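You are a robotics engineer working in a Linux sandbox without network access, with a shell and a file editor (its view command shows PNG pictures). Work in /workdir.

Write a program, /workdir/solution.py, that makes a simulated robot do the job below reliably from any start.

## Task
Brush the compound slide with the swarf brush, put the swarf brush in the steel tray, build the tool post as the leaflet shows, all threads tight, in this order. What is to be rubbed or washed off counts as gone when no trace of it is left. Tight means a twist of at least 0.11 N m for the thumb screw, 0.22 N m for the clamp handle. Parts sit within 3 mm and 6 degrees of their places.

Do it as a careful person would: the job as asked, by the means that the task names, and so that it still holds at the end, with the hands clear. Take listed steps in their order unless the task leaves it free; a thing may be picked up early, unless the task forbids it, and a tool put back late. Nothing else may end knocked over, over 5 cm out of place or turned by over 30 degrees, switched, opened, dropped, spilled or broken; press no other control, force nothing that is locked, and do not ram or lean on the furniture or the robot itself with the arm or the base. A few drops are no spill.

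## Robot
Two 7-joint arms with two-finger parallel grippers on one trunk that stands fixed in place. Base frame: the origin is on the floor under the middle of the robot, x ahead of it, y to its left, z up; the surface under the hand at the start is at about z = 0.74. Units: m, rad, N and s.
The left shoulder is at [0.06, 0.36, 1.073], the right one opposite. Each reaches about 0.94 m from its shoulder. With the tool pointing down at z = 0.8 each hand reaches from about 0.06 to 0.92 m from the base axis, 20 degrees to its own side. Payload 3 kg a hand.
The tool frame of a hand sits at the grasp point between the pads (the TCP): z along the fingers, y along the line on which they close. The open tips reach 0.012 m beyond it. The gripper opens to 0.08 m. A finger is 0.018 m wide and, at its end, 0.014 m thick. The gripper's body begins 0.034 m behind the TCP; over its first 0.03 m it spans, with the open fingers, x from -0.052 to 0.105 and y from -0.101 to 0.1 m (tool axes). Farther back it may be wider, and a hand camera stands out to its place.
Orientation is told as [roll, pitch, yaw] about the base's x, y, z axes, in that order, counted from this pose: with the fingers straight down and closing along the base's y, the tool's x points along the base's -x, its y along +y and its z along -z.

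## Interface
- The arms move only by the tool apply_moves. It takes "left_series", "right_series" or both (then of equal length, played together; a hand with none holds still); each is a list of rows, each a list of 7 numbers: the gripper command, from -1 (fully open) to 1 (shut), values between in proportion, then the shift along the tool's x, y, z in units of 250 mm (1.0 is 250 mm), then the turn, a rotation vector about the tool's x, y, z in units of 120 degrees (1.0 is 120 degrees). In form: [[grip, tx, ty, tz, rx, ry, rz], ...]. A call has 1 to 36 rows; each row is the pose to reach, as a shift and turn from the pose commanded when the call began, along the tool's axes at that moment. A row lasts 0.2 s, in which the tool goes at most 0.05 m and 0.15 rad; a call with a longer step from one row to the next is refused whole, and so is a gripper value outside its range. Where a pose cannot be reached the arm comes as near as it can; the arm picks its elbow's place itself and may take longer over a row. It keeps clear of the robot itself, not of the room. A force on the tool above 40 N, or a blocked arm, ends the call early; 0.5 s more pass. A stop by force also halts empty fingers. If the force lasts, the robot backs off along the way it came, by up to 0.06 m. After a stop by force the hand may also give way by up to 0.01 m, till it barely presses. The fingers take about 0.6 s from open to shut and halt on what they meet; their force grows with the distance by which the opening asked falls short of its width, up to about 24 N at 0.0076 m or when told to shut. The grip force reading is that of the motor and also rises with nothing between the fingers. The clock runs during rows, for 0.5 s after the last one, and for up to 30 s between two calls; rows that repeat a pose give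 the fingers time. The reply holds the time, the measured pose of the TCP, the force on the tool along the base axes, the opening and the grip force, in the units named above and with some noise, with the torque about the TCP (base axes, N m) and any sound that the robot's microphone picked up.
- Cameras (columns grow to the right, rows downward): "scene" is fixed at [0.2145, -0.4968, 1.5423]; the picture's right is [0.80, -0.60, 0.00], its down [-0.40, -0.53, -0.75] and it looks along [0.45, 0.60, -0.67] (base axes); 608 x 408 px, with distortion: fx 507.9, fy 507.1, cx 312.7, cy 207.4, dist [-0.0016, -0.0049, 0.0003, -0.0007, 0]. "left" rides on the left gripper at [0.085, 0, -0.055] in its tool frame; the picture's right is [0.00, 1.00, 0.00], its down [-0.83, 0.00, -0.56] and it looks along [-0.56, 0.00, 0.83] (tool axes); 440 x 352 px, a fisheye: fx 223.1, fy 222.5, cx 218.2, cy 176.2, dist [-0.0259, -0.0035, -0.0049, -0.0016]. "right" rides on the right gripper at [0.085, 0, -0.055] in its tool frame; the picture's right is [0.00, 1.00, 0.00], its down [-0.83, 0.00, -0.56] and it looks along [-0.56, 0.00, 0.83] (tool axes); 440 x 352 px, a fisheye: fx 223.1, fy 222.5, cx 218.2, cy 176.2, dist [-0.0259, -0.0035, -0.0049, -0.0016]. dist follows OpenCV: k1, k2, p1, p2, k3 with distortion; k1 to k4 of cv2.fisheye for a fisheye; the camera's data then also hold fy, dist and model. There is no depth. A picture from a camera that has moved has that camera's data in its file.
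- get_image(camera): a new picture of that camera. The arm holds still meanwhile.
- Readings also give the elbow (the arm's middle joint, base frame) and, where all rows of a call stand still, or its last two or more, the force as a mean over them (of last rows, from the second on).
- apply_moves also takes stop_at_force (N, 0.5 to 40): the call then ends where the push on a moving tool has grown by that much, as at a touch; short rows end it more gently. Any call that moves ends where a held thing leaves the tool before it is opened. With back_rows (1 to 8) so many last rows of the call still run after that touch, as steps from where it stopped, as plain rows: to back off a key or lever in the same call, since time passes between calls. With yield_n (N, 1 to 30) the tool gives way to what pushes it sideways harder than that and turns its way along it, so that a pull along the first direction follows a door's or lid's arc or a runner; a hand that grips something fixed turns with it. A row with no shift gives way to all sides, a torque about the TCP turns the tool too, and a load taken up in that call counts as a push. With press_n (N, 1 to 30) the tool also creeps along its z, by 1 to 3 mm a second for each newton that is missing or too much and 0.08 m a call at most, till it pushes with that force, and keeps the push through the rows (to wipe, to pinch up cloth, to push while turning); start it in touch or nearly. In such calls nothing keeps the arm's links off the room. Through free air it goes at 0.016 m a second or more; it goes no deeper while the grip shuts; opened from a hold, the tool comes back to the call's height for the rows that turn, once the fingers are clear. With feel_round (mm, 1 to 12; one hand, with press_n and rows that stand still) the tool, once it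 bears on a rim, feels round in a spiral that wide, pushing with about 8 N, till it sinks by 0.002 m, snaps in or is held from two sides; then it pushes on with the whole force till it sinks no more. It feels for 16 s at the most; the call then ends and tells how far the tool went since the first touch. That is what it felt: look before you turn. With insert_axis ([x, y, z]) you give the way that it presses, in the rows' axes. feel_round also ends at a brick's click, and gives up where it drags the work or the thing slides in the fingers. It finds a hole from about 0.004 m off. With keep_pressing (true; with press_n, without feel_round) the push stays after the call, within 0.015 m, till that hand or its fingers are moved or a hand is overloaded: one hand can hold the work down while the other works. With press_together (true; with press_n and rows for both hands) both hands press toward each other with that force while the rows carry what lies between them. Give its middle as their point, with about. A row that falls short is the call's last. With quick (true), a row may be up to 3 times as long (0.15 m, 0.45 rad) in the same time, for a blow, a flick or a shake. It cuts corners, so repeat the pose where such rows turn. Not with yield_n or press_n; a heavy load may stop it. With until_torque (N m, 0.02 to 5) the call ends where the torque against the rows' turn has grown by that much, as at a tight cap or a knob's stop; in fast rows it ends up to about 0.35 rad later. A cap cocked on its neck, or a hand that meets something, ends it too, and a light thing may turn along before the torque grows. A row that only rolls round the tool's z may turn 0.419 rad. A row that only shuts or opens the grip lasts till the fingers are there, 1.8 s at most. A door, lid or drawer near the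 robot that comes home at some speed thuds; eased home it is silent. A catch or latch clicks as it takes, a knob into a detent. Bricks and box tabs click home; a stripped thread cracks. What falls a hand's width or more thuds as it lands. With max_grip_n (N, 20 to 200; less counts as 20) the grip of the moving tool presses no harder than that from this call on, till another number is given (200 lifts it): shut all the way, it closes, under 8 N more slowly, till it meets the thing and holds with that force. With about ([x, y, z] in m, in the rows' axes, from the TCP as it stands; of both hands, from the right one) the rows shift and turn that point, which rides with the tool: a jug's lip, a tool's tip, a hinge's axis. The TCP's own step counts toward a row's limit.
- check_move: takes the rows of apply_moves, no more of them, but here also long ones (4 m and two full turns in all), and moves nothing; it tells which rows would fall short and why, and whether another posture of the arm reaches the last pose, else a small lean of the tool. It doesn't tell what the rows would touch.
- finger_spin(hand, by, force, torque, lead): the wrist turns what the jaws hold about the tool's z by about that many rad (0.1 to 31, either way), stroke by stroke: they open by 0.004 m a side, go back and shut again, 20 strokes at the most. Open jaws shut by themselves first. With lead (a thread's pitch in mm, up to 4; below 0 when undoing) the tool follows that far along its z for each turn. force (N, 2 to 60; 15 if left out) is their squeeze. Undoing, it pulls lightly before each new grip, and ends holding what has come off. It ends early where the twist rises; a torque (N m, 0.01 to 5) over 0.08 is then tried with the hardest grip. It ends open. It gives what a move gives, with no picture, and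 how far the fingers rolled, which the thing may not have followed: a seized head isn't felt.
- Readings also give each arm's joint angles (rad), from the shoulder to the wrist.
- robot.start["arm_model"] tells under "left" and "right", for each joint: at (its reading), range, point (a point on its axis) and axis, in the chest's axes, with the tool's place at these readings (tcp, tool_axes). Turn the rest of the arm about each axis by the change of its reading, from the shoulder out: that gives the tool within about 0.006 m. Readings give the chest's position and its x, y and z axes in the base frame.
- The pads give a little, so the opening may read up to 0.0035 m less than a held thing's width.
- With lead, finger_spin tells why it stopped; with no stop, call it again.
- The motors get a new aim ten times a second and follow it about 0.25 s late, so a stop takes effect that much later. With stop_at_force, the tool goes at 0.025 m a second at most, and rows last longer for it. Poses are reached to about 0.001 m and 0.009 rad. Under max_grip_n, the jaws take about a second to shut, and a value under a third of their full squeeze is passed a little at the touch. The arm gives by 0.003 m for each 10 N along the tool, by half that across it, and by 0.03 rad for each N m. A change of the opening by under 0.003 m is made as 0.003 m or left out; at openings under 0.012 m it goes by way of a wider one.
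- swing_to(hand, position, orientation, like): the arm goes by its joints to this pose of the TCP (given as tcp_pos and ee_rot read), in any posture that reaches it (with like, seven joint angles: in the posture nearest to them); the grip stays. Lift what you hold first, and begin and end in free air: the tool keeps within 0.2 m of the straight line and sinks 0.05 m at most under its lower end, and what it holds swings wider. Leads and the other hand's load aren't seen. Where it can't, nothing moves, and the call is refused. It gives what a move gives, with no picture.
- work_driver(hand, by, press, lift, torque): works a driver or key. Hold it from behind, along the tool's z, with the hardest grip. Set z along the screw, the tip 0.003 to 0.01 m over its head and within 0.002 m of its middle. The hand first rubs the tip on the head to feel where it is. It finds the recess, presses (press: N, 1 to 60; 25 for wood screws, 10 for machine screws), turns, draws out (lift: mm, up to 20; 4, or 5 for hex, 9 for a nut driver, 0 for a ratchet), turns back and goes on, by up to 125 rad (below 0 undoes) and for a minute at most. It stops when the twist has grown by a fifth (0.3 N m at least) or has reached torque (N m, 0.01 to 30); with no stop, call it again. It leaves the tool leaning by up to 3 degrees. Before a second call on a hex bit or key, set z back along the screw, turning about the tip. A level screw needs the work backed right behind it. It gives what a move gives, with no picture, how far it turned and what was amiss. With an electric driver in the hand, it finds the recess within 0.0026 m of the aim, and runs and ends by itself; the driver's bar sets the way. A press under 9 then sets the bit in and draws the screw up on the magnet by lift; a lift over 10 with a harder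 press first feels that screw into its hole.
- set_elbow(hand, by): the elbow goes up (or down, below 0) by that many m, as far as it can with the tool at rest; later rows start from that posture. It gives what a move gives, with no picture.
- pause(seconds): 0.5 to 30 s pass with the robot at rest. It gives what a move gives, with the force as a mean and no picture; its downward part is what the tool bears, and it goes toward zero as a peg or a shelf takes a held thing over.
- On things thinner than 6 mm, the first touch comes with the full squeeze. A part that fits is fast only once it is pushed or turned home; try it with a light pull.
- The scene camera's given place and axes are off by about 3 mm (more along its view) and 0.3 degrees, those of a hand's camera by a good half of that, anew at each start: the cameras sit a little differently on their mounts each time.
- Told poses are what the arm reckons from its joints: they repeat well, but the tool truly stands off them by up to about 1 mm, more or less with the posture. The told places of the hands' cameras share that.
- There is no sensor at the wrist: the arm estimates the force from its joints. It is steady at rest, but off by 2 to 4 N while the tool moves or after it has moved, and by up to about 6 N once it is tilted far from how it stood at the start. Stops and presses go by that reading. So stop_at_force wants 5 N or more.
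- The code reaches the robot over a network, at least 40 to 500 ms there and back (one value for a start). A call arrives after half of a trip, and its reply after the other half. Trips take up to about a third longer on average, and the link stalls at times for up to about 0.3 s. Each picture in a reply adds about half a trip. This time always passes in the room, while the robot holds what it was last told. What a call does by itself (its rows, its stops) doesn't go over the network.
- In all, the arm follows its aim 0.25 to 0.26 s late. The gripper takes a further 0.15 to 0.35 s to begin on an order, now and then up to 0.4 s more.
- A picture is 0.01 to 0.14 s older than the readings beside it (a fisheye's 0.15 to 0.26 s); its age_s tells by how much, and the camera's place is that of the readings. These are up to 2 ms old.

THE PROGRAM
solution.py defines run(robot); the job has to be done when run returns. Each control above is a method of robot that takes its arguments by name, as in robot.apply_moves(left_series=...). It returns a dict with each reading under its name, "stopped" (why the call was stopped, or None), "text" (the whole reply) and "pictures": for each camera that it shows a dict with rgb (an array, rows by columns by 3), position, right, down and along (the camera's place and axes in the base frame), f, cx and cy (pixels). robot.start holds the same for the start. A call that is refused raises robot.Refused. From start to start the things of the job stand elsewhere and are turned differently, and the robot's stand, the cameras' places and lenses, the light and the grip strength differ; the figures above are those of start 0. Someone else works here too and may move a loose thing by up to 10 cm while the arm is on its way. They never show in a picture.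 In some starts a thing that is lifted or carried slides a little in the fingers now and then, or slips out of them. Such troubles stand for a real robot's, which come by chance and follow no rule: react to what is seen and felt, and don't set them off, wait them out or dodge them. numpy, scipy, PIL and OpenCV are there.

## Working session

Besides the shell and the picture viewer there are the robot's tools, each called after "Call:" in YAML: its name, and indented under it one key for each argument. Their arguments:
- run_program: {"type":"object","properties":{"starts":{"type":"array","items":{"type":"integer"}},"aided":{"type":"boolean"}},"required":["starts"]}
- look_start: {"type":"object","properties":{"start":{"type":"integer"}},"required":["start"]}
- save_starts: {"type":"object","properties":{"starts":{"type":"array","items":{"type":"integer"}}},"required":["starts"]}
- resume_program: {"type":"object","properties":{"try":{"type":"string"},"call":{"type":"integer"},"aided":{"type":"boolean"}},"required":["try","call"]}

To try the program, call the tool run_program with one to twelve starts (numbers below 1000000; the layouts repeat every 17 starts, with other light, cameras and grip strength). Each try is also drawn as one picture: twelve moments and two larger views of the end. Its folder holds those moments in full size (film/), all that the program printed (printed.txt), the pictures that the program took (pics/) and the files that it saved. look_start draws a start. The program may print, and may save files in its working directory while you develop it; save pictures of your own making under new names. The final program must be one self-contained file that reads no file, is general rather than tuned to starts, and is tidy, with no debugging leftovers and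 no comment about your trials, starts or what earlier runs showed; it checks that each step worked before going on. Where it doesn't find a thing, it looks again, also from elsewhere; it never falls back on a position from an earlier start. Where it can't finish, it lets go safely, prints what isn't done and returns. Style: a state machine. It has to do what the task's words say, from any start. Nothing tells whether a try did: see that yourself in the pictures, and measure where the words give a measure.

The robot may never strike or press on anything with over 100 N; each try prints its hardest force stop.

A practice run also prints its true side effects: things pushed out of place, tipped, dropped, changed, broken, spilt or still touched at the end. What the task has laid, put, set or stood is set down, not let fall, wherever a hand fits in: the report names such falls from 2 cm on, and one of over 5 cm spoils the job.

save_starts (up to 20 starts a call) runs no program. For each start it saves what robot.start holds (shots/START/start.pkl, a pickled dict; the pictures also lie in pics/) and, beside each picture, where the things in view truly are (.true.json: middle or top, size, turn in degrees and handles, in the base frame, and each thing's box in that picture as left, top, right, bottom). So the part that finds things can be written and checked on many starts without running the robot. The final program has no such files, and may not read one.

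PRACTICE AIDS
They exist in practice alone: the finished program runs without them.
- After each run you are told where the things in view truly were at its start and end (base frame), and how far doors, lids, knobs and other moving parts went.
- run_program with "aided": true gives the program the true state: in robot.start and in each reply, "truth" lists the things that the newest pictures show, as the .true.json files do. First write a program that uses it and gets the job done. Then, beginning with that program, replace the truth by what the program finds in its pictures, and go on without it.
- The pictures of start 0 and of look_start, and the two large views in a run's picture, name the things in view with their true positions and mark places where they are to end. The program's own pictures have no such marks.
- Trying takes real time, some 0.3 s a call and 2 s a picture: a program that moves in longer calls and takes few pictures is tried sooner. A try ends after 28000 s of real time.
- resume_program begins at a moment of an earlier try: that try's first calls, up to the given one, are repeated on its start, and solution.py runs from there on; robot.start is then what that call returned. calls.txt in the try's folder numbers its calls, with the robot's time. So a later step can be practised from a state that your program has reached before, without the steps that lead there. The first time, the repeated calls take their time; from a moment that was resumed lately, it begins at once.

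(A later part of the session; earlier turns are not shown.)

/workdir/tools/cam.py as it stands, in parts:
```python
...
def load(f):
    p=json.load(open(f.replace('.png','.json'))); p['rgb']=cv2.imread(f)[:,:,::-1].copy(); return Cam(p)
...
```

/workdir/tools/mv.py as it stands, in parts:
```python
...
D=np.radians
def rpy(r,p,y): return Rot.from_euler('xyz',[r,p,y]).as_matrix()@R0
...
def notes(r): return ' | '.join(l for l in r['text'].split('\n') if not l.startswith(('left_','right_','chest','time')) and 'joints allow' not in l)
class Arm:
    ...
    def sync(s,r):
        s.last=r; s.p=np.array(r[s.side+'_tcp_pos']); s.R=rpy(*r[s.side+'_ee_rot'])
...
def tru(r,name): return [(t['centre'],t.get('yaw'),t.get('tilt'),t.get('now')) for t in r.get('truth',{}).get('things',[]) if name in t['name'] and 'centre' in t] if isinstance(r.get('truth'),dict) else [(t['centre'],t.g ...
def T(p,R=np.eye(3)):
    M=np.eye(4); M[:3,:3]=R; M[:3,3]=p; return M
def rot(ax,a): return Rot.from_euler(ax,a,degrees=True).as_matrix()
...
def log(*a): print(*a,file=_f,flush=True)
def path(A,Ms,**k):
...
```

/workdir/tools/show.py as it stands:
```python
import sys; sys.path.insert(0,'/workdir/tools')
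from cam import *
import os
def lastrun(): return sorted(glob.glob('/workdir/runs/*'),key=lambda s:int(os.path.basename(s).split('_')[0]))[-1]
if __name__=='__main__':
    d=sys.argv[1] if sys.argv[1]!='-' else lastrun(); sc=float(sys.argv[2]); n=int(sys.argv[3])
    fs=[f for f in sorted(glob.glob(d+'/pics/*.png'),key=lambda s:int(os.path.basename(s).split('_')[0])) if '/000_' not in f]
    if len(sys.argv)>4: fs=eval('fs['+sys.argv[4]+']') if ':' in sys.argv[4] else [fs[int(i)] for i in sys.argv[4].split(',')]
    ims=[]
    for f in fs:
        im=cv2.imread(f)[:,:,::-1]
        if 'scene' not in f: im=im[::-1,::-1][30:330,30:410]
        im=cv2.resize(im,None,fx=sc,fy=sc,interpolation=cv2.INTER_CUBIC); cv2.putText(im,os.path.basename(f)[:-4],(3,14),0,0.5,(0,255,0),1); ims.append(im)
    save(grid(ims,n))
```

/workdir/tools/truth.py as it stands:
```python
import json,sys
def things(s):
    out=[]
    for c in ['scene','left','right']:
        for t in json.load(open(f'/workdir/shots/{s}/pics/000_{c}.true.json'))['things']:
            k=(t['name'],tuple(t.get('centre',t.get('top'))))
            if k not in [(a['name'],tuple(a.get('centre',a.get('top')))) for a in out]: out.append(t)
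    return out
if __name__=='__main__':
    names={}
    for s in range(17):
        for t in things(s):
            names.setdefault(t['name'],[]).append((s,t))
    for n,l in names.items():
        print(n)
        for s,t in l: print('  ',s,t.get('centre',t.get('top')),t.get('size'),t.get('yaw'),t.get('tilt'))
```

```bash
cd /workdir; python3 tools/truth.py | cut -c1-140; cat shots/0/pics/000_scene.true.json | head -60
```

```text
swarf brush
   0 [0.66, 0.3, 0.768] [0.153, 0.039, 0.014] -90.0 1
   1 [0.66, 0.3, 0.768] [0.153, 0.039, 0.014] -90.0 1
   2 [0.66, 0.25, 0.768] [0.153, 0.039, 0.014] -90.0 1
   3 [0.66, 0.15, 0.768] [0.153, 0.039, 0.014] -90.0 1
   4 [0.66, 0.3, 0.768] [0.153, 0.039, 0.014] -90.0 1
   5 [0.66, 0.3, 0.768] [0.153, 0.039, 0.014] -90.0 1
   6 [0.66, 0.3, 0.768] [0.153, 0.039, 0.014] -90.0 1
   7 [0.66, 0.3, 0.768] [0.153, 0.039, 0.014] -90.0 1
   8 [0.66, 0.301, 0.768] [0.153, 0.039, 0.014] -90.0 1
   9 [0.66, 0.2, 0.768] [0.153, 0.039, 0.014] -90.0 1
   10 [0.66, 0.301, 0.768] [0.153, 0.039, 0.014] -90.0 1
   11 [0.66, 0.15, 0.768] [0.153, 0.039, 0.014] -90.0 1
   12 [0.66, 0.2, 0.768] [0.153, 0.039, 0.014] -90.0 1
   13 [0.66, 0.25, 0.768] [0.153, 0.039, 0.014] -90.0 1
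   14 [0.66, 0.301, 0.768] [0.153, 0.039, 0.014] -90.0 1
   15 [0.66, 0.25, 0.768] [0.153, 0.039, 0.014] -90.0 1
   16 [0.66, 0.301, 0.768] [0.153, 0.039, 0.014] -90.0 1
compound slide
   0 [0.77, 0.074, 0.803] [0.211, 0.07, 0.097] -90.0 0
   1 [0.77, 0.074, 0.803] [0.211, 0.07, 0.097] -90.0 0
   2 [0.77, 0.024, 0.803] [0.211, 0.07, 0.097] -90.0 0
   3 [0.77, -0.076, 0.803] [0.211, 0.07, 0.097] -90.0 0
   4 [0.77, 0.074, 0.803] [0.211, 0.07, 0.097] -90.0 0
   5 [0.77, 0.074, 0.803] [0.211, 0.07, 0.097] -90.0 0
   6 [0.785, 0.097, 0.803] [0.211, 0.07, 0.097] -145.0 0
   7 [0.77, 0.074, 0.803] [0.211, 0.07, 0.097] -90.0 0
   8 [0.77, 0.074, 0.803] [0.211, 0.07, 0.097] -90.0 0
   9 [0.77, -0.026, 0.803] [0.211, 0.07, 0.097] -90.0 0
   10 [0.77, 0.074, 0.803] [0.211, 0.07, 0.097] -90.0 0
   11 [0.77, -0.076, 0.803] [0.211, 0.07, 0.097] -90.0 0
   12 [0.77, -0.026, 0.803] [0.211, 0.07, 0.097] -90.0 0
   13 [0.77, 0.024, 0.803] [0.211, 0.07, 0.097] -90.0 0
   14 [0.77, 0.074, 0.803] [0.211, 0.07, 0.097] -90.0 0
   15 [0.77, 0.024, 0.803] [0.211, 0.07, 0.097] -90.0 0
   16 [0.77, 0.074, 0.803] [0.211, 0.07, 0.097] -90.0 0
post tray
   0 [0.745, 0.437, 0.759] [0.068, 0.266] -90.0 None
   1 [0.745, 0.437, 0.759] [0.068, 0.266] -90.0 None
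   2 [0.745, 0.387, 0.759] [0.068, 0.266] -90.0 None
   3 [0.745, 0.287, 0.759] [0.068, 0.266] -90.0 None
   4 [0.745, 0.437, 0.759] [0.068, 0.266] -90.0 None
   5 [0.745, 0.437, 0.759] [0.068, 0.266] -90.0 None
   6 [0.745, 0.437, 0.759] [0.068, 0.266] -90.0 None
   7 [0.745, 0.437, 0.759] [0.068, 0.266] -90.0 None
   8 [0.745, 0.437, 0.759] [0.068, 0.266] -90.0 None
   9 [0.745, 0.337, 0.759] [0.068, 0.266] -90.0 None
   10 [0.745, 0.437, 0.759] [0.068, 0.266] -90.0 None
   11 [0.745, 0.287, 0.759] [0.068, 0.266] -90.0 None
   12 [0.745, 0.337, 0.759] [0.068, 0.266] -90.0 None
   13 [0.745, 0.387, 0.759] [0.068, 0.266] -90.0 None
   14 [0.745, 0.437, 0.759] [0.068, 0.266] -90.0 None
   15 [0.745, 0.387, 0.759] [0.068, 0.266] -90.0 None
   16 [0.745, 0.437, 0.759] [0.068, 0.266] -90.0 None
index pin
   0 [0.626, -0.073, 0.765] [0.008, 0.008, 0.021] -56.0 0
   1 [0.836, -0.02, 0.765] [0.008, 0.008, 0.021] -174.0 0
   2 [0.594, 0.004, 0.744] [0.008, 0.008, 0.021] 93.0 90
   4 [0.607, -0.069, 0.765] [0.008, 0.008, 0.021] -82.0 0
   6 [0.881, -0.05, 0.765] [0.008, 0.008, 0.021] -95.0 0
   8 [0.748, -0.122, 0.765] [0.008, 0.008, 0.021] -149.0 0
   9 [0.843, -0.322, 0.765] [0.008, 0.008, 0.021] 153.0 0
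   10 [0.62, 0.201, 0.765] [0.008, 0.008, 0.021] -140.0 0
   11 [0.607, 0.037, 0.765] [0.008, 0.008, 0.021] 22.0 0
   12 [0.684, -0.193, 0.765] [0.008, 0.008, 0.021] 108.0 0
   15 [0.615, -0.263, 0.765] [0.008, 0.008, 0.021] 137.0 0
   16 [0.865, 0.079, 0.765] [0.008, 0.008, 0.021] 151.0 0
centre sleeve
   0 [0.771, -0.24, 0.776] [0.02, 0.02, 0.042] 130.0 0
   1 [0.723, -0.223, 0.776] [0.02, 0.02, 0.042] -140.0 0
   2 [0.686, -0.04, 0.776] [0.02, 0.02, 0.042] 49.0 0
   3 [0.756, -0.368, 0.776] [0.02, 0.02, 0.042] -51.0 0
   4 [0.762, -0.231, 0.776] [0.02, 0.02, 0.042] 25.0 0
   5 [0.874, 0.077, 0.776] [0.02, 0.02, 0.042] -131.0 0
   6 [0.634, -0.258, 0.761] [0.02, 0.02, 0.042] 60.0 0
   7 [0.757, -0.262, 0.761] [0.02, 0.02, 0.042] 4.0 0
   8 [0.58, -0.197, 0.75] [0.02, 0.02, 0.042] -90.0 90
   9 [0.875, -0.291, 0.776] [0.02, 0.02, 0.042] 111.0 0
   10 [0.792, -0.241, 0.776] [0.02, 0.02, 0.042] 86.0 0
   11 [0.606, -0.378, 0.776] [0.02, 0.02, 0.042] 134.0 0
   12 [0.622, 0.07, 0.776] [0.02, 0.02, 0.042] 160.0 0
   13 [0.688, -0.293, 0.776] [0.02, 0.02, 0.042] -72.0 0
   14 [0.783, -0.242, 0.776] [0.02, 0.02, 0.042] -121.0 0
   15 [0.816, -0.288, 0.776] [0.02, 0.02, 0.042] 109.0 0
   16 [0.617, -0.049, 0.776] [0.02, 0.02, 0.042] -61.0 0
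tool turret
   0 [0.853, 0.29, 0.776] [0.058, 0.058, 0.042] -174.0 0
   1 [0.776, 0.229, 0.776] [0.058, 0.058, 0.042] -3.0 0
   2 [0.738, 0.215, 0.776] [0.058, 0.058, 0.042] -154.0 0
   3 [0.736, 0.08, 0.776] [0.058, 0.058, 0.042] -175.0 0
   4 [0.828, 0.268, 0.776] [0.058, 0.058, 0.042] 60.0 0
   5 [0.851, 0.245, 0.776] [0.058, 0.058, 0.042] -26.0 0
   6 [0.849, 0.268, 0.776] [0.058, 0.058, 0.042] 169.0 0
   7 [0.822, 0.267, 0.776] [0.058, 0.058, 0.042] 87.0 0
   8 [0.813, 0.269, 0.776] [0.058, 0.058, 0.042] 171.0 0
   9 [0.775, 0.16, 0.776] [0.058, 0.058, 0.042] -90.0 0
   10 [0.845, 0.282, 0.776] [0.058, 0.058, 0.042] 5.0 0
   11 [0.849, 0.101, 0.776] [0.058, 0.058, 0.042] -142.0 0
   12 [0.84, 0.181, 0.776] [0.058, 0.058, 0.042] -54.0 0
   13 [0.58, 0.014, 0.77] [0.058, 0.058, 0.042] -111.0 15
   14 [0.764, 0.255, 0.776] [0.058, 0.058, 0.042] -60.0 0
   15 [0.736, 0.205, 0.776] [0.058, 0.058, 0.042] 10.0 0
   16 [0.736, 0.268, 0.776] [0.058, 0.058, 0.042] -93.0 0
blue turning tool
   0 [0.783, 0.347, 0.768] [0.012, 0.11, 0.012] -90.0 0
   1 [0.783, 0.347, 0.768] [0.012, 0.11, 0.012] -90.0 0
   2 [0.783, 0.297, 0.768] [0.012, 0.11, 0.012] -90.0 0
   3 [0.783, 0.197, 0.768] [0.012, 0.11, 0.012] -90.0 0
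   4 [0.783, 0.347, 0.768] [0.012, 0.11, 0.012] -90.0 0
   5 [0.783, 0.347, 0.768] [0.012, 0.11, 0.012] -90.0 0
   6 [0.783, 0.347, 0.768] [0.012, 0.11, 0.012] -90.0 0
   7 [0.783, 0.347, 0.768] [0.012, 0.11, 0.012] -90.0 0
   8 [0.783, 0.347, 0.768] [0.012, 0.11, 0.012] -90.0 0
   9 [0.783, 0.247, 0.768] [0.012, 0.11, 0.012] -90.0 0
   10 [0.783, 0.347, 0.768] [0.012, 0.11, 0.012] -90.0 0
   11 [0.783, 0.197, 0.768] [0.012, 0.11, 0.012] -90.0 0
   12 [0.783, 0.247, 0.768] [0.012, 0.11, 0.012] -90.0 0
   13 [0.783, 0.297, 0.768] [0.012, 0.11, 0.012] -90.0 0
   14 [0.783, 0.347, 0.768] [0.012, 0.11, 0.012] -90.0 0
   15 [0.783, 0.297, 0.768] [0.012, 0.11, 0.012] -90.0 0
   16 [0.783, 0.347, 0.768] [0.012, 0.11, 0.012] -90.0 0
red turning tool
   0 [0.782, -0.085, 0.768] [0.012, 0.11, 0.012] 90.0 0
   1 [0.782, -0.085, 0.768] [0.012, 0.11, 0.012] 90.0 0
   2 [0.782, -0.135, 0.768] [0.012, 0.11, 0.012] 90.0 0
   3 [0.782, -0.235, 0.768] [0.012, 0.11, 0.012] 90.0 0
   4 [0.782, -0.085, 0.768] [0.012, 0.11, 0.012] 90.0 0
   5 [0.782, -0.085, 0.768] [0.012, 0.11, 0.012] 90.0 0
   6 [0.782, -0.085, 0.768] [0.012, 0.11, 0.012] 90.0 0
   7 [0.782, -0.085, 0.768] [0.012, 0.11, 0.012] 90.0 0
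   8 [0.782, -0.085, 0.768] [0.012, 0.11, 0.012] 90.0 0
   9 [0.782, -0.185, 0.768] [0.012, 0.11, 0.012] 90.0 0
   10 [0.782, -0.085, 0.768] [0.012, 0.11, 0.012] 90.0 0
   11 [0.782, -0.235, 0.768] [0.012, 0.11, 0.012] 90.0 0
   12 [0.782, -0.185, 0.768] [0.012, 0.11, 0.012] 90.0 0
   13 [0.782, -0.135, 0.768] [0.012, 0.11, 0.012] 90.0 0
   14 [0.782, -0.085, 0.768] [0.012, 0.11, 0.012] 90.0 0
   15 [0.782, -0.135, 0.768] [0.012, 0.11, 0.012] 90.0 0
   16 [0.782, -0.085, 0.768] [0.012, 0.11, 0.012] 90.0 0
thrust washer
   0 [0.66, -0.143, 0.764] [0.026, 0.026, 0.004] -90.0 0
   1 [0.66, -0.143, 0.764] [0.026, 0.026, 0.004] -90.0 0
   2 [0.66, -0.193, 0.764] [0.026, 0.026, 0.004] -90.0 0
   3 [0.66, -0.293, 0.764] [0.026, 0.026, 0.004] -90.0 0
   4 [0.66, -0.143, 0.764] [0.026, 0.026, 0.004] -90.0 0
   5 [0.66, -0.143, 0.764] [0.026, 0.026, 0.004] -90.0 0
   6 [0.66, -0.143, 0.764] [0.026, 0.026, 0.004] -90.0 0
   7 [0.66, -0.143, 0.764] [0.026, 0.026, 0.004] -90.0 0
   8 [0.66, -0.143, 0.764] [0.026, 0.026, 0.004] -90.0 0
   9 [0.66, -0.243, 0.764] [0.026, 0.026, 0.004] -90.0 0
   10 [0.66, -0.143, 0.764] [0.026, 0.026, 0.004] -90.0 0
   11 [0.66, -0.293, 0.764] [0.026, 0.026, 0.004] -90.0 0
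   12 [0.66, -0.243, 0.764] [0.026, 0.026, 0.004] -90.0 0
   13 [0.66, -0.193, 0.764] [0.026, 0.026, 0.004] -90.0 0
   14 [0.66, -0.143, 0.764] [0.026, 0.026, 0.004] -90.0 0
   15 [0.66, -0.193, 0.764] [0.026, 0.026, 0.004] -90.0 0
   16 [0.66, -0.143, 0.764] [0.026, 0.026, 0.004] -90.0 0
spacing collar
   0 [0.66, -0.232, 0.762] [0.024, 0.024, 0.014] -120.0 0
   1 [0.633, 0.066, 0.762] [0.024, 0.024, 0.014] -155.0 0
   2 [0.611, -0.209, 0.762] [0.024, 0.024, 0.014] 166.0 0
   3 [0.856, -0.084, 0.762] [0.024, 0.024, 0.014] -163.0 0
   4 [0.876, -0.15, 0.762] [0.024, 0.024, 0.014] -64.0 0
   5 [0.708, 0.011, 0.762] [0.024, 0.024, 0.014] 6.0 0
   6 [0.587, 0.054, 0.752] [0.024, 0.024, 0.014] 90.0 90
   7 [0.621, -0.228, 0.762] [0.024, 0.024, 0.014] 20.0 0
   8 [0.624, 0.025, 0.762] [0.024, 0.024, 0.014] -83.0 0
   9 [0.759, -0.357, 0.753] [0.024, 0.024, 0.014] -125.0 44
   10 [0.62, -0.037, 0.762] [0.024, 0.024, 0.014] 103.0 0
   11 [0.573, -0.147, 0.747] [0.024, 0.024, 0.014] -24.0 180
   12 [0.592, -0.168, 0.747] [0.024, 0.024, 0.014] 166.0 0
   13 [0.879, -0.225, 0.762] [0.024, 0.024, 0.014] 154.0 0
   14 [0.672, -0.263, 0.752] [0.024, 0.024, 0.014] -1.0 90
   15 [0.711, -0.331, 0.747] [0.024, 0.024, 0.014] 110.0 180
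   16 [0.684, -0.28, 0.747] [0.024, 0.024, 0.014] -8.0 180
thumb screw
   0 [0.871, -0.027, 0.762] [0.018, 0.018, 0.042] -71.0 80
   0 [0.599, -0.172, 0.756] [0.018, 0.018, 0.042] 123.0 51
   0 [0.628, 0.019, 0.762] [0.018, 0.018, 0.042] 149.0 80
   0 [0.749, 0.269, 0.762] [0.018, 0.018, 0.042] 117.0 80
   1 [0.687, -0.037, 0.762] [0.018, 0.018, 0.042] 168.0 80
   1 [0.599, 0.236, 0.756] [0.018, 0.018, 0.042] 173.0 50
   1 [0.588, -0.055, 0.761] [0.018, 0.018, 0.042] 149.0 180
   1 [0.65, -0.264, 0.761] [0.018, 0.018, 0.042] 166.0 180
   2 [0.599, -0.158, 0.756] [0.018, 0.018, 0.042] -152.0 51
   2 [0.711, -0.301, 0.756] [0.018, 0.018, 0.042] -65.0 51
   2 [0.632, -0.249, 0.762] [0.018, 0.018, 0.042] -136.0 80
   2 [0.721, -0.189, 0.762] [0.018, 0.018, 0.042] 3.0 80
   3 [0.876, -0.22, 0.762] [0.018, 0.018, 0.042] -24.0 80
   3 [0.864, -0.142, 0.762] [0.018, 0.018, 0.042] -77.0 80
   3 [0.663, 0.011, 0.762] [0.018, 0.018, 0.042] -49.0 80
   3 [0.624, -0.047, 0.762] [0.018, 0.018, 0.042] -21.0 80
   4 [0.611, -0.167, 0.761] [0.018, 0.018, 0.042] 165.0 73
   4 [0.6, -0.103, 0.756] [0.018, 0.018, 0.042] -169.0 51
   4 [0.715, 0.255, 0.762] [0.018, 0.018, 0.042] -90.0 80
   4 [0.59, 0.12, 0.747] [0.018, 0.018, 0.042] 147.0 80
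   5 [0.597, 0.018, 0.755] [0.018, 0.018, 0.042] 175.0 111
   5 [0.589, -0.182, 0.747] [0.018, 0.018, 0.042] -146.0 80
   5 [0.717, -0.114, 0.762] [0.018, 0.018, 0.042] -142.0 80
   5 [0.857, -0.303, 0.747] [0.018, 0.018, 0.042] 58.0 80
   6 [0.558, 0.098, 0.747] [0.018, 0.018, 0.042] 10.0 80
   6 [0.699, -0.075, 0.762] [0.018, 0.018, 0.042] 40.0 80
   6 [0.694, -0.191, 0.762] [0.018, 0.018, 0.042] -157.0 80
   6 [0.594, 0.272, 0.755] [0.018, 0.018, 0.042] 179.0 110
   7 [0.843, 0.029, 0.762] [0.018, 0.018, 0.042] -50.0 80
   7 [0.597, 0.314, 0.755] [0.018, 0.018, 0.042] 164.0 109
   7 [0.576, 0.09, 0.747] [0.018, 0.018, 0.042] 152.0 80
   7 [0.617, 0.006, 0.762] [0.018, 0.018, 0.042] 104.0 80
   8 [0.868, -0.08, 0.762] [0.018, 0.018, 0.042] 24.0 80
   8 [0.597, 0.363, 0.756] [0.018, 0.018, 0.042] 163.0 51
   8 [0.577, 0.253, 0.747] [0.018, 0.018, 0.042] 57.0 80
   8 [0.829, 0.008, 0.762] [0.018, 0.018, 0.042] 42.0 80
   9 [0.573, 0.012, 0.747] [0.018, 0.018, 0.042] 169.0 80
   9 [0.625, -0.155, 0.762] [0.018, 0.018, 0.042] -156.0 80
   9 [0.679, -0.177, 0.762] [0.018, 0.018, 0.042] -165.0 80
   9 [0.839, 0.143, 0.762] [0.018, 0.018, 0.042] -56.0 80
   10 [0.836, 0.004, 0.762] [0.018, 0.018, 0.042] -8.0 80
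   10 [0.749, -0.053, 0.762] [0.018, 0.018, 0.042] 149.0 80
   10 [0.727, 0.275, 0.762] [0.018, 0.018, 0.042] 95.0 80
   10 [0.717, -0.143, 0.762] [0.018, 0.018, 0.042] 131.0 80
   11 [0.85, -0.111, 0.762] [0.018, 0.018, 0.042] -25.0 80
   11 [0.609, -0.288, 0.761] [0.018, 0.018, 0.042] -166.0 75
   11 [0.799, -0.291, 0.762] [0.018, 0.018, 0.042] 153.0 80
   11 [0.686, -0.196, 0.762] [0.018, 0.018, 0.042] 19.0 80
   12 [0.615, 0.031, 0.762] [0.018, 0.018, 0.042] -139.0 80
   12 [0.596, 0.178, 0.756] [0.018, 0.018, 0.042] 159.0 111
   12 [0.614, -0.132, 0.761] [0.018, 0.018, 0.042] -166.0 76
   12 [0.708, -0.24, 0.762] [0.018, 0.018, 0.042] 27.0 80
   13 [0.669, -0.125, 0.762] [0.018, 0.018, 0.042] -147.0 80
   13 [0.871, -0.077, 0.762] [0.018, 0.018, 0.042] -85.0 80
   13 [0.735, 0.23, 0.762] [0.018, 0.018, 0.042] -158.0 80
   13 [0.589, 0.239, 0.747] [0.018, 0.018, 0.042] -170.0 80
   14 [0.867, 0.364, 0.762] [0.018, 0.018, 0.042] -123.0 80
   14 [0.603, 0.074, 0.758] [0.018, 0.018, 0.042] 147.0 61
   14 [0.855, 0.198, 0.762] [0.018, 0.018, 0.042] 12.0 80
   14 [0.681, -0.006, 0.762] [0.018, 0.018, 0.042] -104.0 80
   15 [0.824, -0.2, 0.762] [0.018, 0.018, 0.042] -163.0 80
   15 [0.843, 0.195, 0.762] [0.018, 0.018, 0.042] -31.0 80
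   15 [0.599, 0.106, 0.756] [0.018, 0.018, 0.042] 154.0 51
   15 [0.715, -0.23, 0.762] [0.018, 0.018, 0.042] -27.0 80
   16 [0.834, 0.25, 0.762] [0.018, 0.018, 0.042] 94.0 80
   16 [0.563, -0.065, 0.747] [0.018, 0.018, 0.042] -45.0 80
   16 [0.706, -0.022, 0.762] [0.018, 0.018, 0.042] -60.0 80
   16 [0.811, -0.209, 0.762] [0.018, 0.018, 0.042] -137.0 80
clamp handle
   0 [0.8, -0.16, 0.781] [0.094, 0.028, 0.054] 0.0 4
   1 [0.8, -0.16, 0.781] [0.094, 0.028, 0.054] 0.0 4
   2 [0.8, -0.21, 0.781] [0.094, 0.028, 0.054] 0.0 4
   3 [0.8, -0.31, 0.781] [0.094, 0.028, 0.054] 0.0 4
   4 [0.8, -0.16, 0.781] [0.094, 0.028, 0.054] 0.0 4
   5 [0.8, -0.16, 0.781] [0.094, 0.028, 0.054] 0.0 4
   6 [0.8, -0.16, 0.781] [0.094, 0.028, 0.054] 0.0 4
   7 [0.815, -0.246, 0.761] [0.094, 0.028, 0.054] 122.0 91
   8 [0.8, -0.16, 0.781] [0.094, 0.028, 0.054] 0.0 4
   9 [0.8, -0.26, 0.781] [0.094, 0.028, 0.054] 0.0 4
   10 [0.8, -0.16, 0.781] [0.094, 0.028, 0.054] 0.0 4
   11 [0.796, -0.404, 0.76] [0.094, 0.028, 0.054] 165.0 92
   12 [0.8, -0.26, 0.781] [0.094, 0.028, 0.054] 0.0 4
   13 [0.594, -0.164, 0.759] [0.094, 0.028, 0.054] 79.0 95
   14 [0.8, -0.16, 0.781] [0.094, 0.028, 0.054] 0.0 4
   15 [0.595, -0.046, 0.759] [0.094, 0.028, 0.054] 78.0 90
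   16 [0.8, -0.16, 0.781] [0.094, 0.028, 0.054] 0.0 4
green brush bristles
   0 [0.66, 0.199, 0.769] None None None
   1 [0.66, 0.199, 0.769] None None None
   3 [0.66, 0.049, 0.769] None None None
   5 [0.66, 0.199, 0.769] None None None
   6 [0.66, 0.199, 0.769] None None None
   7 [0.66, 0.199, 0.769] None None None
   8 [0.66, 0.199, 0.769] None None None
   9 [0.66, 0.099, 0.769] None None None
   16 [0.66, 0.199, 0.769] None None None
steel tray
   3 [0.745, 0.287, 0.764] [0.074, 0.272, 0.018] -90.0 0
   4 [0.745, 0.437, 0.764] [0.074, 0.272, 0.018] -90.0 0
   11 [0.745, 0.287, 0.764] [0.074, 0.272, 0.018] -90.0 0
   15 [0.745, 0.387, 0.764] [0.074, 0.272, 0.018] -90.0 0
{"time_s": 0.0, "things": [{"name": "swarf brush", "centre": [0.66, 0.3, 0.768], "size": [0.153, 0.039, 0.014], "yaw": -90.0, "tilt": 1, "foot_top_z": [0.761, 0.776], "box": [242, 180, 285, 220]}, {"name": "compound slide", "centre": [0.77, 0.074, 0.803], "size": [0.211, 0.07, 0.097], "yaw": -90.0, "tilt": 0, "foot_top_z": [0.755, 0.852], "box": [317, 187, 392, 267]}, {"name": "post tray", "top": [0.745, 0.437, 0.759], "size": [0.068, 0.266], "yaw": -90.0}, {"name": "index pin", "centre": [0.626, -0.073, 0.765], "size": [0.008, 0.008, 0.021], "yaw": -56.0, "tilt": 0, "foot_top_z": [0.755, 0.776], "box": [349, 304, 354, 314]}, {"name": "centre sleeve", "centre": [0.771, -0.24, 0.776], "size": [0.02, 0.02, 0.042], "yaw": 130.0, "tilt": 0, "foot_top_z": [0.755, 0.796], "box": [465, 315, 481, 338]}, {"name": "tool turret", "centre": [0.853, 0.29, 0.776], "size": [0.058, 0.058, 0.042], "yaw": -174.0, "tilt": 0, "foot_top_z": [0.755, 0.797], "box": [311, 151, 344, 184]}, {"name": "blue turning tool", "centre": [0.783, 0.347, 0.768], "size": [0.012, 0.11, 0.012], "yaw": -90.0, "tilt": 0, "foot_top_z": [0.762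, 0.774], "box": [271, 159, 308, 180]}, {"name": "red turning tool", "centre": [0.782, -0.085, 0.768], "size": [0.012, 0.11, 0.012], "yaw": 90.0, "tilt": 0, "foot_top_z": [0.762, 0.774], "box": [395, 258, 436, 291]}, {"name": "thrust washer", "centre": [0.66, -0.143, 0.764], "size": [0.026, 0.026, 0.004], "yaw": -90.0, "tilt": 0, "foot_top_z": [0.762, 0.766], "box": [383, 319, 398, 332]}, {"name": "spacing collar", "centre": [0.66, -0.232, 0.762], "size": [0.024, 0.024, 0.014], "yaw": -120.0, "tilt": 0, "foot_top_z": [0.755, 0.769], "box": [418, 352, 433, 368]}, {"name": "thumb screw", "centre": [0.871, -0.027, 0.762], "size": [0.018, 0.018, 0.042], "yaw": -71.0, "tilt": 80, "foot_top_z": [0.748, 0.776], "box": [417, 230, 428, 249]}, {"name": "thumb screw", "centre": [0.599, -0.172, 0.756], "size": [0.018, 0.018, 0.042], "yaw": 123.0, "tilt": 51, "foot_top_z": [0.735, 0.776], "box": [365, 350, 389, 362]}, {"name": "thumb screw", "centre": [0.628, 0.019, 0.762], "size": [0.018, 0.018, 0.042], "yaw": 149.0, "tilt": 80, "foot_top_z": [0.748, 0.776], "box": [314, 274, 333, 288]}, {"name": "thumb screw", "centre": [0.749, 0.269, 0.762], "size": [0.018, 0.018, 0.042], "yaw": 117.0, "tilt": 80, "foot_top_z": [0.748, 0.776], "box": [290, 186, 308, 197]}, {"name": "clamp handle", "centre": [0.8, -0.16, 0.781], "size": [0.094, 0.028, 0.054], "yaw": 0.0, "tilt": 4, "foot_top_z": [0.75, 0.811], "box": [429, 270, 471, 311]}, {"name": "green brush bristles", "centre": [0.66, 0.199, 0.769], "moves": "turns", "axis": [1.0, 0.0, 0.0], "pivot": [0.66, 0.224, 0.769], "now": 0.6, "shut_open": [0.0, 50.0], "box": [271, 211, 296, 231]}]}
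```

View /workdir/start0/pics/000_scene.png

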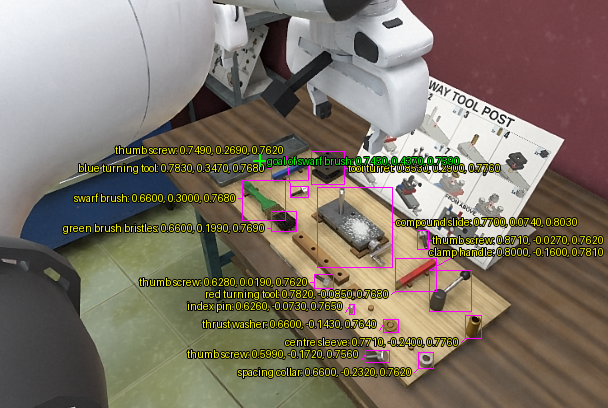

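```bash
cd /workdir; ls runs runs/005_start0/pics | head -100; python3 tools/show.py runs/005_start0 1.0 4 0:12
```

```text
runs:
002_start1
003_start0
004_start3
005_start0
006_start0
007_start0
008_start0
009_start0
010_start0
011_start0
012_start0
013_start0
014_start0
015_start0
016_start0

runs/005_start0/pics:
000_left.json
000_left.png
000_right.json
000_right.png
000_scene.json
000_scene.png
006_left.json
006_left.png
011_left.json
011_left.png
016_left.json
016_left.png
021_left.json
021_left.png
025_left.json
025_left.png
030_left.json
030_left.png
035_left.json
035_left.png
040_left.json
040_left.png
045_left.json
045_left.png
050_left.json
050_left.png
054_left.json
054_left.png
059_left.json
059_left.png
066_right.json
066_right.png
071_right.json
071_right.png
076_right.json
076_right.png
081_right.json
081_right.png
086_right.json
086_right.png
090_left.json
090_left.png
```

View /workdir/view/a.png

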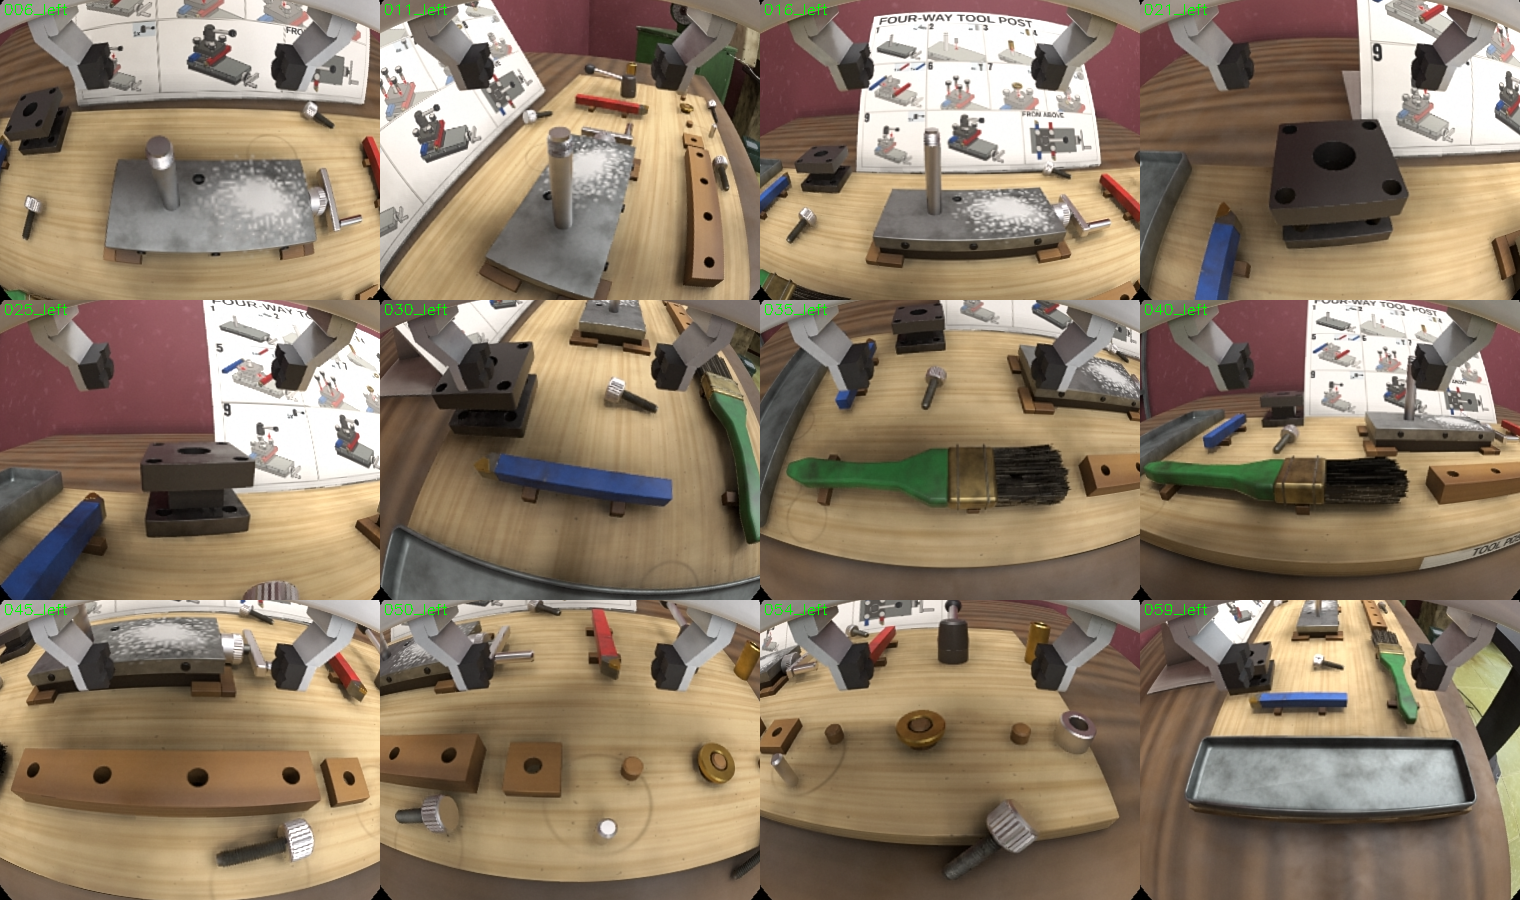

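```bash
cd /workdir; python3 -c "
import pickle,numpy as np
s=pickle.load(open('shots/0/start.pkl','rb'))
print(s.keys())
m=s['arm_model']
for k in m:
    print(k, m[k] if not isinstance(m[k],dict) else '')
    if isinstance(m[k],dict):
        for kk,v in m[k].items():
            if isinstance(v,list) and isinstance(v[0],dict):
                for j in v: print('  ',j)
            else: print('  ',kk,v)
print({k:v for k,v in s['pictures']['left'].items() if k!='rgb'})
for i in range(17):
    s=pickle.load(open(f'shots/{i}/start.pkl','rb')); print(i,s['left_tcp_pos'],s['right_tcp_pos'],s['left_ee_rot'],s['chest position'],s['pictures']['scene']['position'])
"; cat runs/016_start0/log.txt | cut -c1-330 | tail -12
```

```text
dict_keys(['stopped', 'text', 'time', 'left_tcp_pos', 'left_ee_rot', 'left_force', 'left_wrist_torque', 'left_opening', 'left_finger_force', 'left_joint angles', 'left_elbow', 'right_tcp_pos', 'right_ee_rot', 'right_force', 'right_wrist_torque', 'right_opening', 'right_finger_force', 'right_joint angles', 'right_elbow', 'chest position', 'chest axes', 'pictures', 'arm_model'])
left 
   at [0.09652, -0.10507, 0.04765, 1.95756, 0.00541, 1.28788, 0.1419]
   range [[-2.86234, 2.86234], [-1.72788, 1.72788], [-2.86234, 2.86234], [0.10472, 3.03687], [-2.86234, 2.86234], [-0.57596, 3.12414], [-3.64774, 2.07694]]
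   point [[0.06, 0.36, 0.0], [0.06, 0.36, 0.0], [0.027, 0.3632, 0.3143], [0.1082, 0.3514, 0.3229], [0.496, 0.2954, 0.2954], [0.496, 0.2954, 0.2954], [0.5832, 0.2828, 0.1885]]
   axis [[0.0, 0.0, -1.0], [0.0964, 0.9953, 0.0], [0.1044, -0.0101, -0.9945], [0.1434, 0.9897, 0.005], [-0.9508, 0.1363, 0.2781], [0.1419, 0.9899, -0.0001], [-0.0011, 0.0003, 1.0]]
   slides [False, False, False, False, False, False, False]
   tcp [0.5833, 0.2828, 0.0885]
   tool_axes [[-1.0, 0.0005, -0.0011], [0.0005, 1.0, -0.0003], [0.0011, -0.0003, -1.0]]
right 
   at [0.38275, -0.01414, 0.08343, 1.70693, 0.00122, 1.4488, 0.4653]
   range [[-2.86234, 2.86234], [-1.72788, 1.72788], [-2.86234, 2.86234], [0.10472, 3.03687], [-2.86234, 2.86234], [-0.57596, 3.12414], [-3.64774, 2.07694]]
   point [[0.06, -0.36, 0.0], [0.06, -0.36, 0.0], [0.0558, -0.3617, 0.316], [0.1295, -0.3246, 0.3171], [0.4789, -0.1487, 0.3523], [0.4789, -0.1487, 0.3523], [0.5576, -0.1092, 0.2453]]
   axis [[0.0, 0.0, 1.0], [-0.3735, 0.9276, 0.0], [-0.0132, -0.0053, 0.9999], [-0.4495, 0.8933, -0.0012], [0.8867, 0.446, -0.1217], [-0.4494, 0.8933, 0.0], [0.0001, 0.0001, -1.0]]
   slides [False, False, False, False, False, False, False]
   tcp [0.5576, -0.1092, 0.1453]
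   tool_axes [[-1.0, -0.0008, -0.0001], [-0.0008, 1.0, 0.0001], [0.0001, 0.0001, -1.0]]
{'position': array([0.4978, 0.283 , 1.2159]), 'right': array([ 1.5e-03,  1.0e+00, -5.0e-04]), 'down': array([ 0.8264, -0.001 ,  0.563 ]), 'along': array([ 0.563 , -0.0013, -0.8264]), 'f': 223.1, 'cx': 218.2, 'cy': 176.2, 'fy': 222.5, 'dist': array([-0.0259, -0.0035, -0.0049, -0.0016]), 'model': 'fisheye', 'age_s': 0.217}
0 [0.5836, 0.2826, 1.1617] [0.5575, -0.1094, 1.2182] [0.0, -0.002, -0.002] [0.0001, -0.0001, 1.073] [ 0.2145 -0.4968  1.5423]
1 [0.483, 0.2844, 1.1611] [0.5835, -0.1569, 1.1176] [0.0, 0.0, -0.003] [0.0, -0.0001, 1.073] [0.3993 0.2037 1.8851]
2 [0.4475, 0.253, 1.1888] [0.5049, -0.1926, 1.2018] [0.0, 0.0, 0.0] [-0.0001, -0.0001, 1.0729] [0.4343 0.6737 1.6287]
3 [0.5204, 0.1901, 1.1244] [0.5641, -0.2254, 1.1738] [-0.002, 0.0, 0.0] [0.0, 0.0001, 1.0731] [0.4945 0.5309 1.6986]
4 [0.5557, 0.4249, 1.1667] [0.5496, -0.1528, 1.1744] [0.0, 0.0, 0.0] [0.0, -0.0, 1.0728] [0.3852 0.1318 1.8723]
5 [0.4755, 0.2464, 1.1743] [0.5143, -0.078, 1.1378] [0.0, 0.0, 0.0] [0.0, 0.0, 1.0729] [0.3618 1.1216 1.6841]
6 [0.5528, 0.3274, 1.176] [0.6467, -0.1678, 1.2122] [0.0, 0.0, 0.0] [-0.0, 0.0001, 1.0731] [ 0.2878 -0.6146  1.4672]
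7 [0.4658, 0.3144, 1.1148] [0.5362, -0.0958, 1.1798] [0.0, 0.0, 0.0] [0.0001, 0.0, 1.073] [ 0.4202 -0.8604  1.8234]
8 [0.4116, 0.3139, 1.1145] [0.5025, -0.1151, 1.1153] [0.0, 0.0, 0.0] [-0.0001, 0.0, 1.073] [0.4202 0.2064 1.857 ]
9 [0.6262, 0.2342, 1.1664] [0.5616, -0.216, 1.121] [0.0, 0.0, -0.002] [0.0002, 0.0002, 1.0731] [0.4339 0.0928 1.8934]
10 [0.4944, 0.3257, 1.2149] [0.6578, -0.1092, 1.1379] [-0.002, 0.0, 0.002] [-0.0001, 0.0, 1.0731] [0.3377 0.82   1.4779]
11 [0.6259, 0.3072, 1.177] [0.6432, -0.2482, 1.1639] [0.0, 0.0, 0.0] [-0.0, 0.0001, 1.073] [0.1976 0.5422 1.52  ]
12 [0.5519, 0.2987, 1.1968] [0.6126, -0.2185, 1.1752] [-0.002, 0.0, -0.002] [0.0, 0.0, 1.0729] [-0.0459 -0.7815  1.582 ]
13 [0.5575, 0.4028, 1.191] [0.586, -0.1891, 1.1243] [0.0, 0.0, 0.0] [-0.0001, -0.0, 1.073] [0.4567 0.1682 1.8759]
14 [0.465, 0.3775, 1.1478] [0.5683, -0.1117, 1.2103] [0.002, 0.002, 0.0] [0.0001, -0.0001, 1.0728] [0.3961 0.921  1.9338]
15 [0.5789, 0.3456, 1.1479] [0.6456, -0.1538, 1.1435] [0.002, 0.0, -0.002] [0.0001, -0.0001, 1.073] [0.31   0.1009 1.848 ]
16 [0.5014, 0.2587, 1.1765] [0.5384, -0.1193, 1.1955] [0.0, 0.0, 0.0] [-0.0, 0.0001, 1.073] [ 0.1543 -0.4728  1.5331]
3 1 t=685.5 p=[0.7707, 0.1358, 0.8968] rot=[0.004, 0.002, -1.565] F=[-0.2, -1.0, -1.3] T=[0.27, 0.03, 0.05] open=0.0 ff=18.7  -0.01 [([0.737, 0.136, 0.872], 179.0, 0, None)]
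3 2 t=688.7 p=[0.7705, 0.1356, 0.897] rot=[-0.002, 0.009, 3.135] F=[-0.6, 0.0, -0.2] T=[0.21, -0.03, 0.05] open=0.0 ff=18.8  -0.01 [([0.737, 0.136, 0.872], 179.0, 0, None)]
[([0.737, 0.136, 0.872], 179.0, 0, None)]
4 1 t=702.1 p=[0.7715, 0.1353, 0.8965] rot=[0.002, -0.004, -1.573] F=[0.4, -0.2, 0.0] T=[0.04, 0.21, 0.18] open=0.0 ff=17.4  0.19 [([0.737, 0.136, 0.872], 179.0, 0, None)]
4 2 t=705.3 p=[0.7711, 0.1356, 0.8963] rot=[0.0, 0.005, 3.138] F=[0.2, 0.2, -0.4] T=[-0.04, 0.01, 0.01] open=0.0 ff=16.6  0.01 [([0.737, 0.136, 0.872], 179.0, 0, None)]
[([0.737, 0.136, 0.872], 179.0, 0, None)]
5 1 t=718.5 p=[0.7712, 0.1355, 0.8957] rot=[0.007, 0.002, -1.572] F=[-2.1, 0.9, -0.2] T=[0.09, -0.17, 0.03] open=0.0 ff=18.5  0.04 [([0.737, 0.136, 0.872], 179.0, 0, None)]
5 2 t=721.7 p=[0.771, 0.1352, 0.8957] rot=[-0.002, 0.007, 3.136] F=[0.4, -1.2, 1.4] T=[-0.01, -0.01, 0.11] open=0.0 ff=18.9  0.1 [([0.737, 0.138, 0.872], 176.0, 0, None)]
[([0.737, 0.137, 0.872], 177.0, 0, None)]
6 1 t=734.9 p=[0.7709, 0.135, 0.8956] rot=[0.005, 0.004, -1.574] F=[-2.5, -0.9, 2.4] T=[0.03, -0.01, 0.01] open=0.0 ff=17.9  0.01 [([0.738, 0.141, 0.872], 169.0, 0, None)]
6 2 t=738.1 p=[0.771, 0.1353, 0.8955] rot=[0.003, 0.005, 3.138] F=[-1.9, -2.0, 1.3] T=[0.02, 0.04, 0.06] open=0.0 ff=19.1  0.03 [([0.739, 0.147, 0.872], 159.0, 0, None)]
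[([0.739, 0.147, 0.872], 159.0, 0, None)]
```

```bash
cd /workdir; cat > solution.py <<'EOF'
import sys; sys.path.insert(0,'/workdir/tools')
from mv import *
import json,pickle
def both(robot,A,B,MA,MB):
    while True:
        ds=[]
        for X,M in((A,MA),(B,MB)):
            ds.append((X.R.T@(M[:3,3]-X.p),Rot.from_matrix(X.R.T@M[:3,:3]).as_rotvec()))
        n=max(1,int(np.ceil(max(max(np.linalg.norm(d)/0.045,np.linalg.norm(w)/0.14) for d,w in ds))))
        rows=[[[float(v) for v in [-1,*(d*k/n/0.25),*(w*k/n/D(120))]] for k in range(1,n+1)] for d,w in ds]
        r=robot.apply_moves(left_series=rows[0],right_series=rows[1]); A.sync(r); B.sync(r)
        log(r['time'],np.round((A.p-MA[:3,3])*1e3,1),np.round((B.p-MB[:3,3])*1e3,1),notes(r)); return r
def run(robot):
    A=Arm(robot,'left'); B=Arm(robot,'right')
    tr=robot.start['truth']; tr=tr['things'] if isinstance(tr,dict) else tr
    yc=[t for t in tr if t['name']=='post tray'][0]['top'][1]-0.322
    data=[]
    def shoot():
        for s in('left','right'):
            r=robot.get_image(camera=s); data.append((s,r['pictures'][s],r['truth']))
    R1=rpy(0,0,0)
    for y in(0.26,0.13,0.0):
        both(robot,A,B,T([0.66,yc+y,0.89],R1),T([0.66,yc+y-0.39,0.89],R1)); shoot()
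    both(robot,A,B,T([0.72,yc+0.0,0.91],rpy(0,0,-1.57)),T([0.72,yc-0.39,0.91],rpy(0,0,1.57)))
    R2=rot('y',-15)@rpy(0,0,np.pi)
    for y in(-0.03,0.10,0.23):
        both(robot,A,B,T([0.762,yc+y,0.885],R2),T([0.762,yc+y-0.36,0.885],R2)); shoot()
    pickle.dump((yc,data),open('survey.pkl','wb'))
    both(robot,A,B,T([0.5,0.55,1.0],R2),T([0.5,-0.55,1.0],R2))
    for k in range(6):
        r0=robot.pause(seconds=25); r=robot.get_image(camera='scene')
        log(r0['time'],[(np.round(np.array(c)*1e3).astype(int).tolist(),t) for c,y,t,n in tru(r,'screw')+tru(r,'collar')+tru(r,'handle')+tru(r,'sleeve')+tru(r,'turret')+tru(r,'pin') if t not in(0,80,180)])
EOF
```

```text
(no output)
```

Call:
run_program:
  starts: [17,18]
  aided: true

```text
start 17: the program ran to its end; ended at 180 s after 32 calls; force stops 0; side effects: none; picture: runs/017_start17/film.png
truly, at the start (base frame, m): swarf brush middle [0.66, 0.3, 0.768], turned -90.0 degrees; compound slide middle [0.77, 0.074, 0.803], turned -90.0 degrees; post tray top [0.745, 0.437, 0.759], turned -90.0 degrees; index pin middle [0.626, -0.073, 0.765], turned -56.0 degrees; centre sleeve middle [0.771, -0.24, 0.776], turned 130.0 degrees; tool turret middle [0.853, 0.29, 0.776], turned -174.0 degrees; blue turning tool middle [0.783, 0.347, 0.768], turned -90.0 degrees; red turning tool middle [0.782, -0.085, 0.768], turned 90.0 degrees; thrust washer middle [0.66, -0.143, 0.764], turned -90.0 degrees; spacing collar middle [0.66, -0.232, 0.762], turned -120.0 degrees; thumb screw middle [0.871, -0.027, 0.762], turned -71.0 degrees; thumb screw middle [0.599, -0.172, 0.756], turned 123.0 degrees; thumb screw middle [0.628, 0.019, 0.762], turned 149.0 degrees; thumb screw middle [0.749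, 0.269, 0.762], turned 117.0 degrees; clamp handle middle [0.8, -0.16, 0.781], turned 0.0 degrees; green brush bristles middle [0.66, 0.199, 0.769], turned to 0.6 degrees (shut 0.0, open 50.0)
truly, at the end (base frame, m): swarf brush middle [0.66, 0.3, 0.768], turned -90.0 degrees; compound slide middle [0.77, 0.074, 0.803], turned -90.0 degrees; post tray top [0.745, 0.437, 0.759], turned -90.0 degrees; index pin middle [0.626, -0.073, 0.765], turned -56.0 degrees; centre sleeve middle [0.771, -0.24, 0.776], turned 130.0 degrees; tool turret middle [0.853, 0.29, 0.776], turned -174.0 degrees; blue turning tool middle [0.783, 0.347, 0.768], turned -90.0 degrees; red turning tool middle [0.782, -0.085, 0.768], turned 90.0 degrees; thrust washer middle [0.66, -0.143, 0.764], turned -90.0 degrees; spacing collar middle [0.66, -0.232, 0.762], turned -120.0 degrees; thumb screw middle [0.871, -0.027, 0.762], turned -71.0 degrees; thumb screw middle [0.599, -0.172, 0.756], turned 123.0 degrees; thumb screw middle [0.628, 0.019, 0.762], turned 149.0 degrees; thumb screw middle [0.749, 0.269, 0.762], turned 117.0 degrees; clamp handle middle [0.8, -0.16, 0.781], turned 0.0 degrees; steel tray middle [0.745, 0.437, 0.764], turned -90.0 degrees
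truly, parts that move: green brush bristles turns from 0 (shut) to 50 (open) degrees: 0.6 at the start, 0.6 to 0.6 on the way, 0.6 at the end

start 18: the program ran to its end; ended at 176 s after 32 calls; force stops 0; side effects: none; picture: runs/017_start18/film.png
truly, at the start (base frame, m): swarf brush middle [0.66, 0.3, 0.768], turned -90.0 degrees; compound slide middle [0.77, 0.074, 0.803], turned -90.0 degrees; post tray top [0.745, 0.437, 0.759], turned -90.0 degrees; index pin middle [0.836, -0.02, 0.765], turned -174.0 degrees; centre sleeve middle [0.723, -0.223, 0.776], turned -140.0 degrees; tool turret middle [0.776, 0.229, 0.776], turned -3.0 degrees; blue turning tool middle [0.783, 0.347, 0.768], turned -90.0 degrees; red turning tool middle [0.782, -0.085, 0.768], turned 90.0 degrees; thrust washer middle [0.66, -0.143, 0.764], turned -90.0 degrees; spacing collar middle [0.633, 0.066, 0.762], turned -155.0 degrees; thumb screw middle [0.687, -0.037, 0.762], turned 168.0 degrees; thumb screw middle [0.599, 0.236, 0.756], turned 173.0 degrees; thumb screw middle [0.588, -0.055, 0.761], turned 149.0 degrees; thumb screw middle [0.65, -0.264, 0.761], turned 166.0 degrees; clamp handle middle [0.8, -0.16, 0.781], turned 0.0 degrees
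truly, at the end (base frame, m): swarf brush middle [0.66, 0.3, 0.768], turned -90.0 degrees; compound slide middle [0.77, 0.074, 0.803], turned -90.0 degrees; post tray top [0.745, 0.437, 0.759], turned -90.0 degrees; index pin middle [0.836, -0.02, 0.765], turned -174.0 degrees; centre sleeve middle [0.723, -0.223, 0.776], turned -140.0 degrees; tool turret middle [0.776, 0.229, 0.776], turned -3.0 degrees; blue turning tool middle [0.783, 0.347, 0.768], turned -90.0 degrees; red turning tool middle [0.782, -0.085, 0.768], turned 90.0 degrees; thrust washer middle [0.66, -0.143, 0.764], turned -90.0 degrees; spacing collar middle [0.633, 0.066, 0.762], turned -155.0 degrees; thumb screw middle [0.687, -0.037, 0.762], turned 168.0 degrees; thumb screw middle [0.599, 0.236, 0.756], turned 173.0 degrees; thumb screw middle [0.588, -0.055, 0.761], turned 149.0 degrees; thumb screw middle [0.65, -0.264, 0.761], turned 166.0 degrees; clamp handle middle [0.8, -0.16, 0.781], turned 0.0 degrees; steel tray middle [0.745, 0.437, 0.764], turned -90.0 degrees
truly, parts that move: green brush bristles turns from 0 (shut) to 50 (open) degrees: 0.6 at the start, 0.6 to 0.6 on the way, 0.6 at the end
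```

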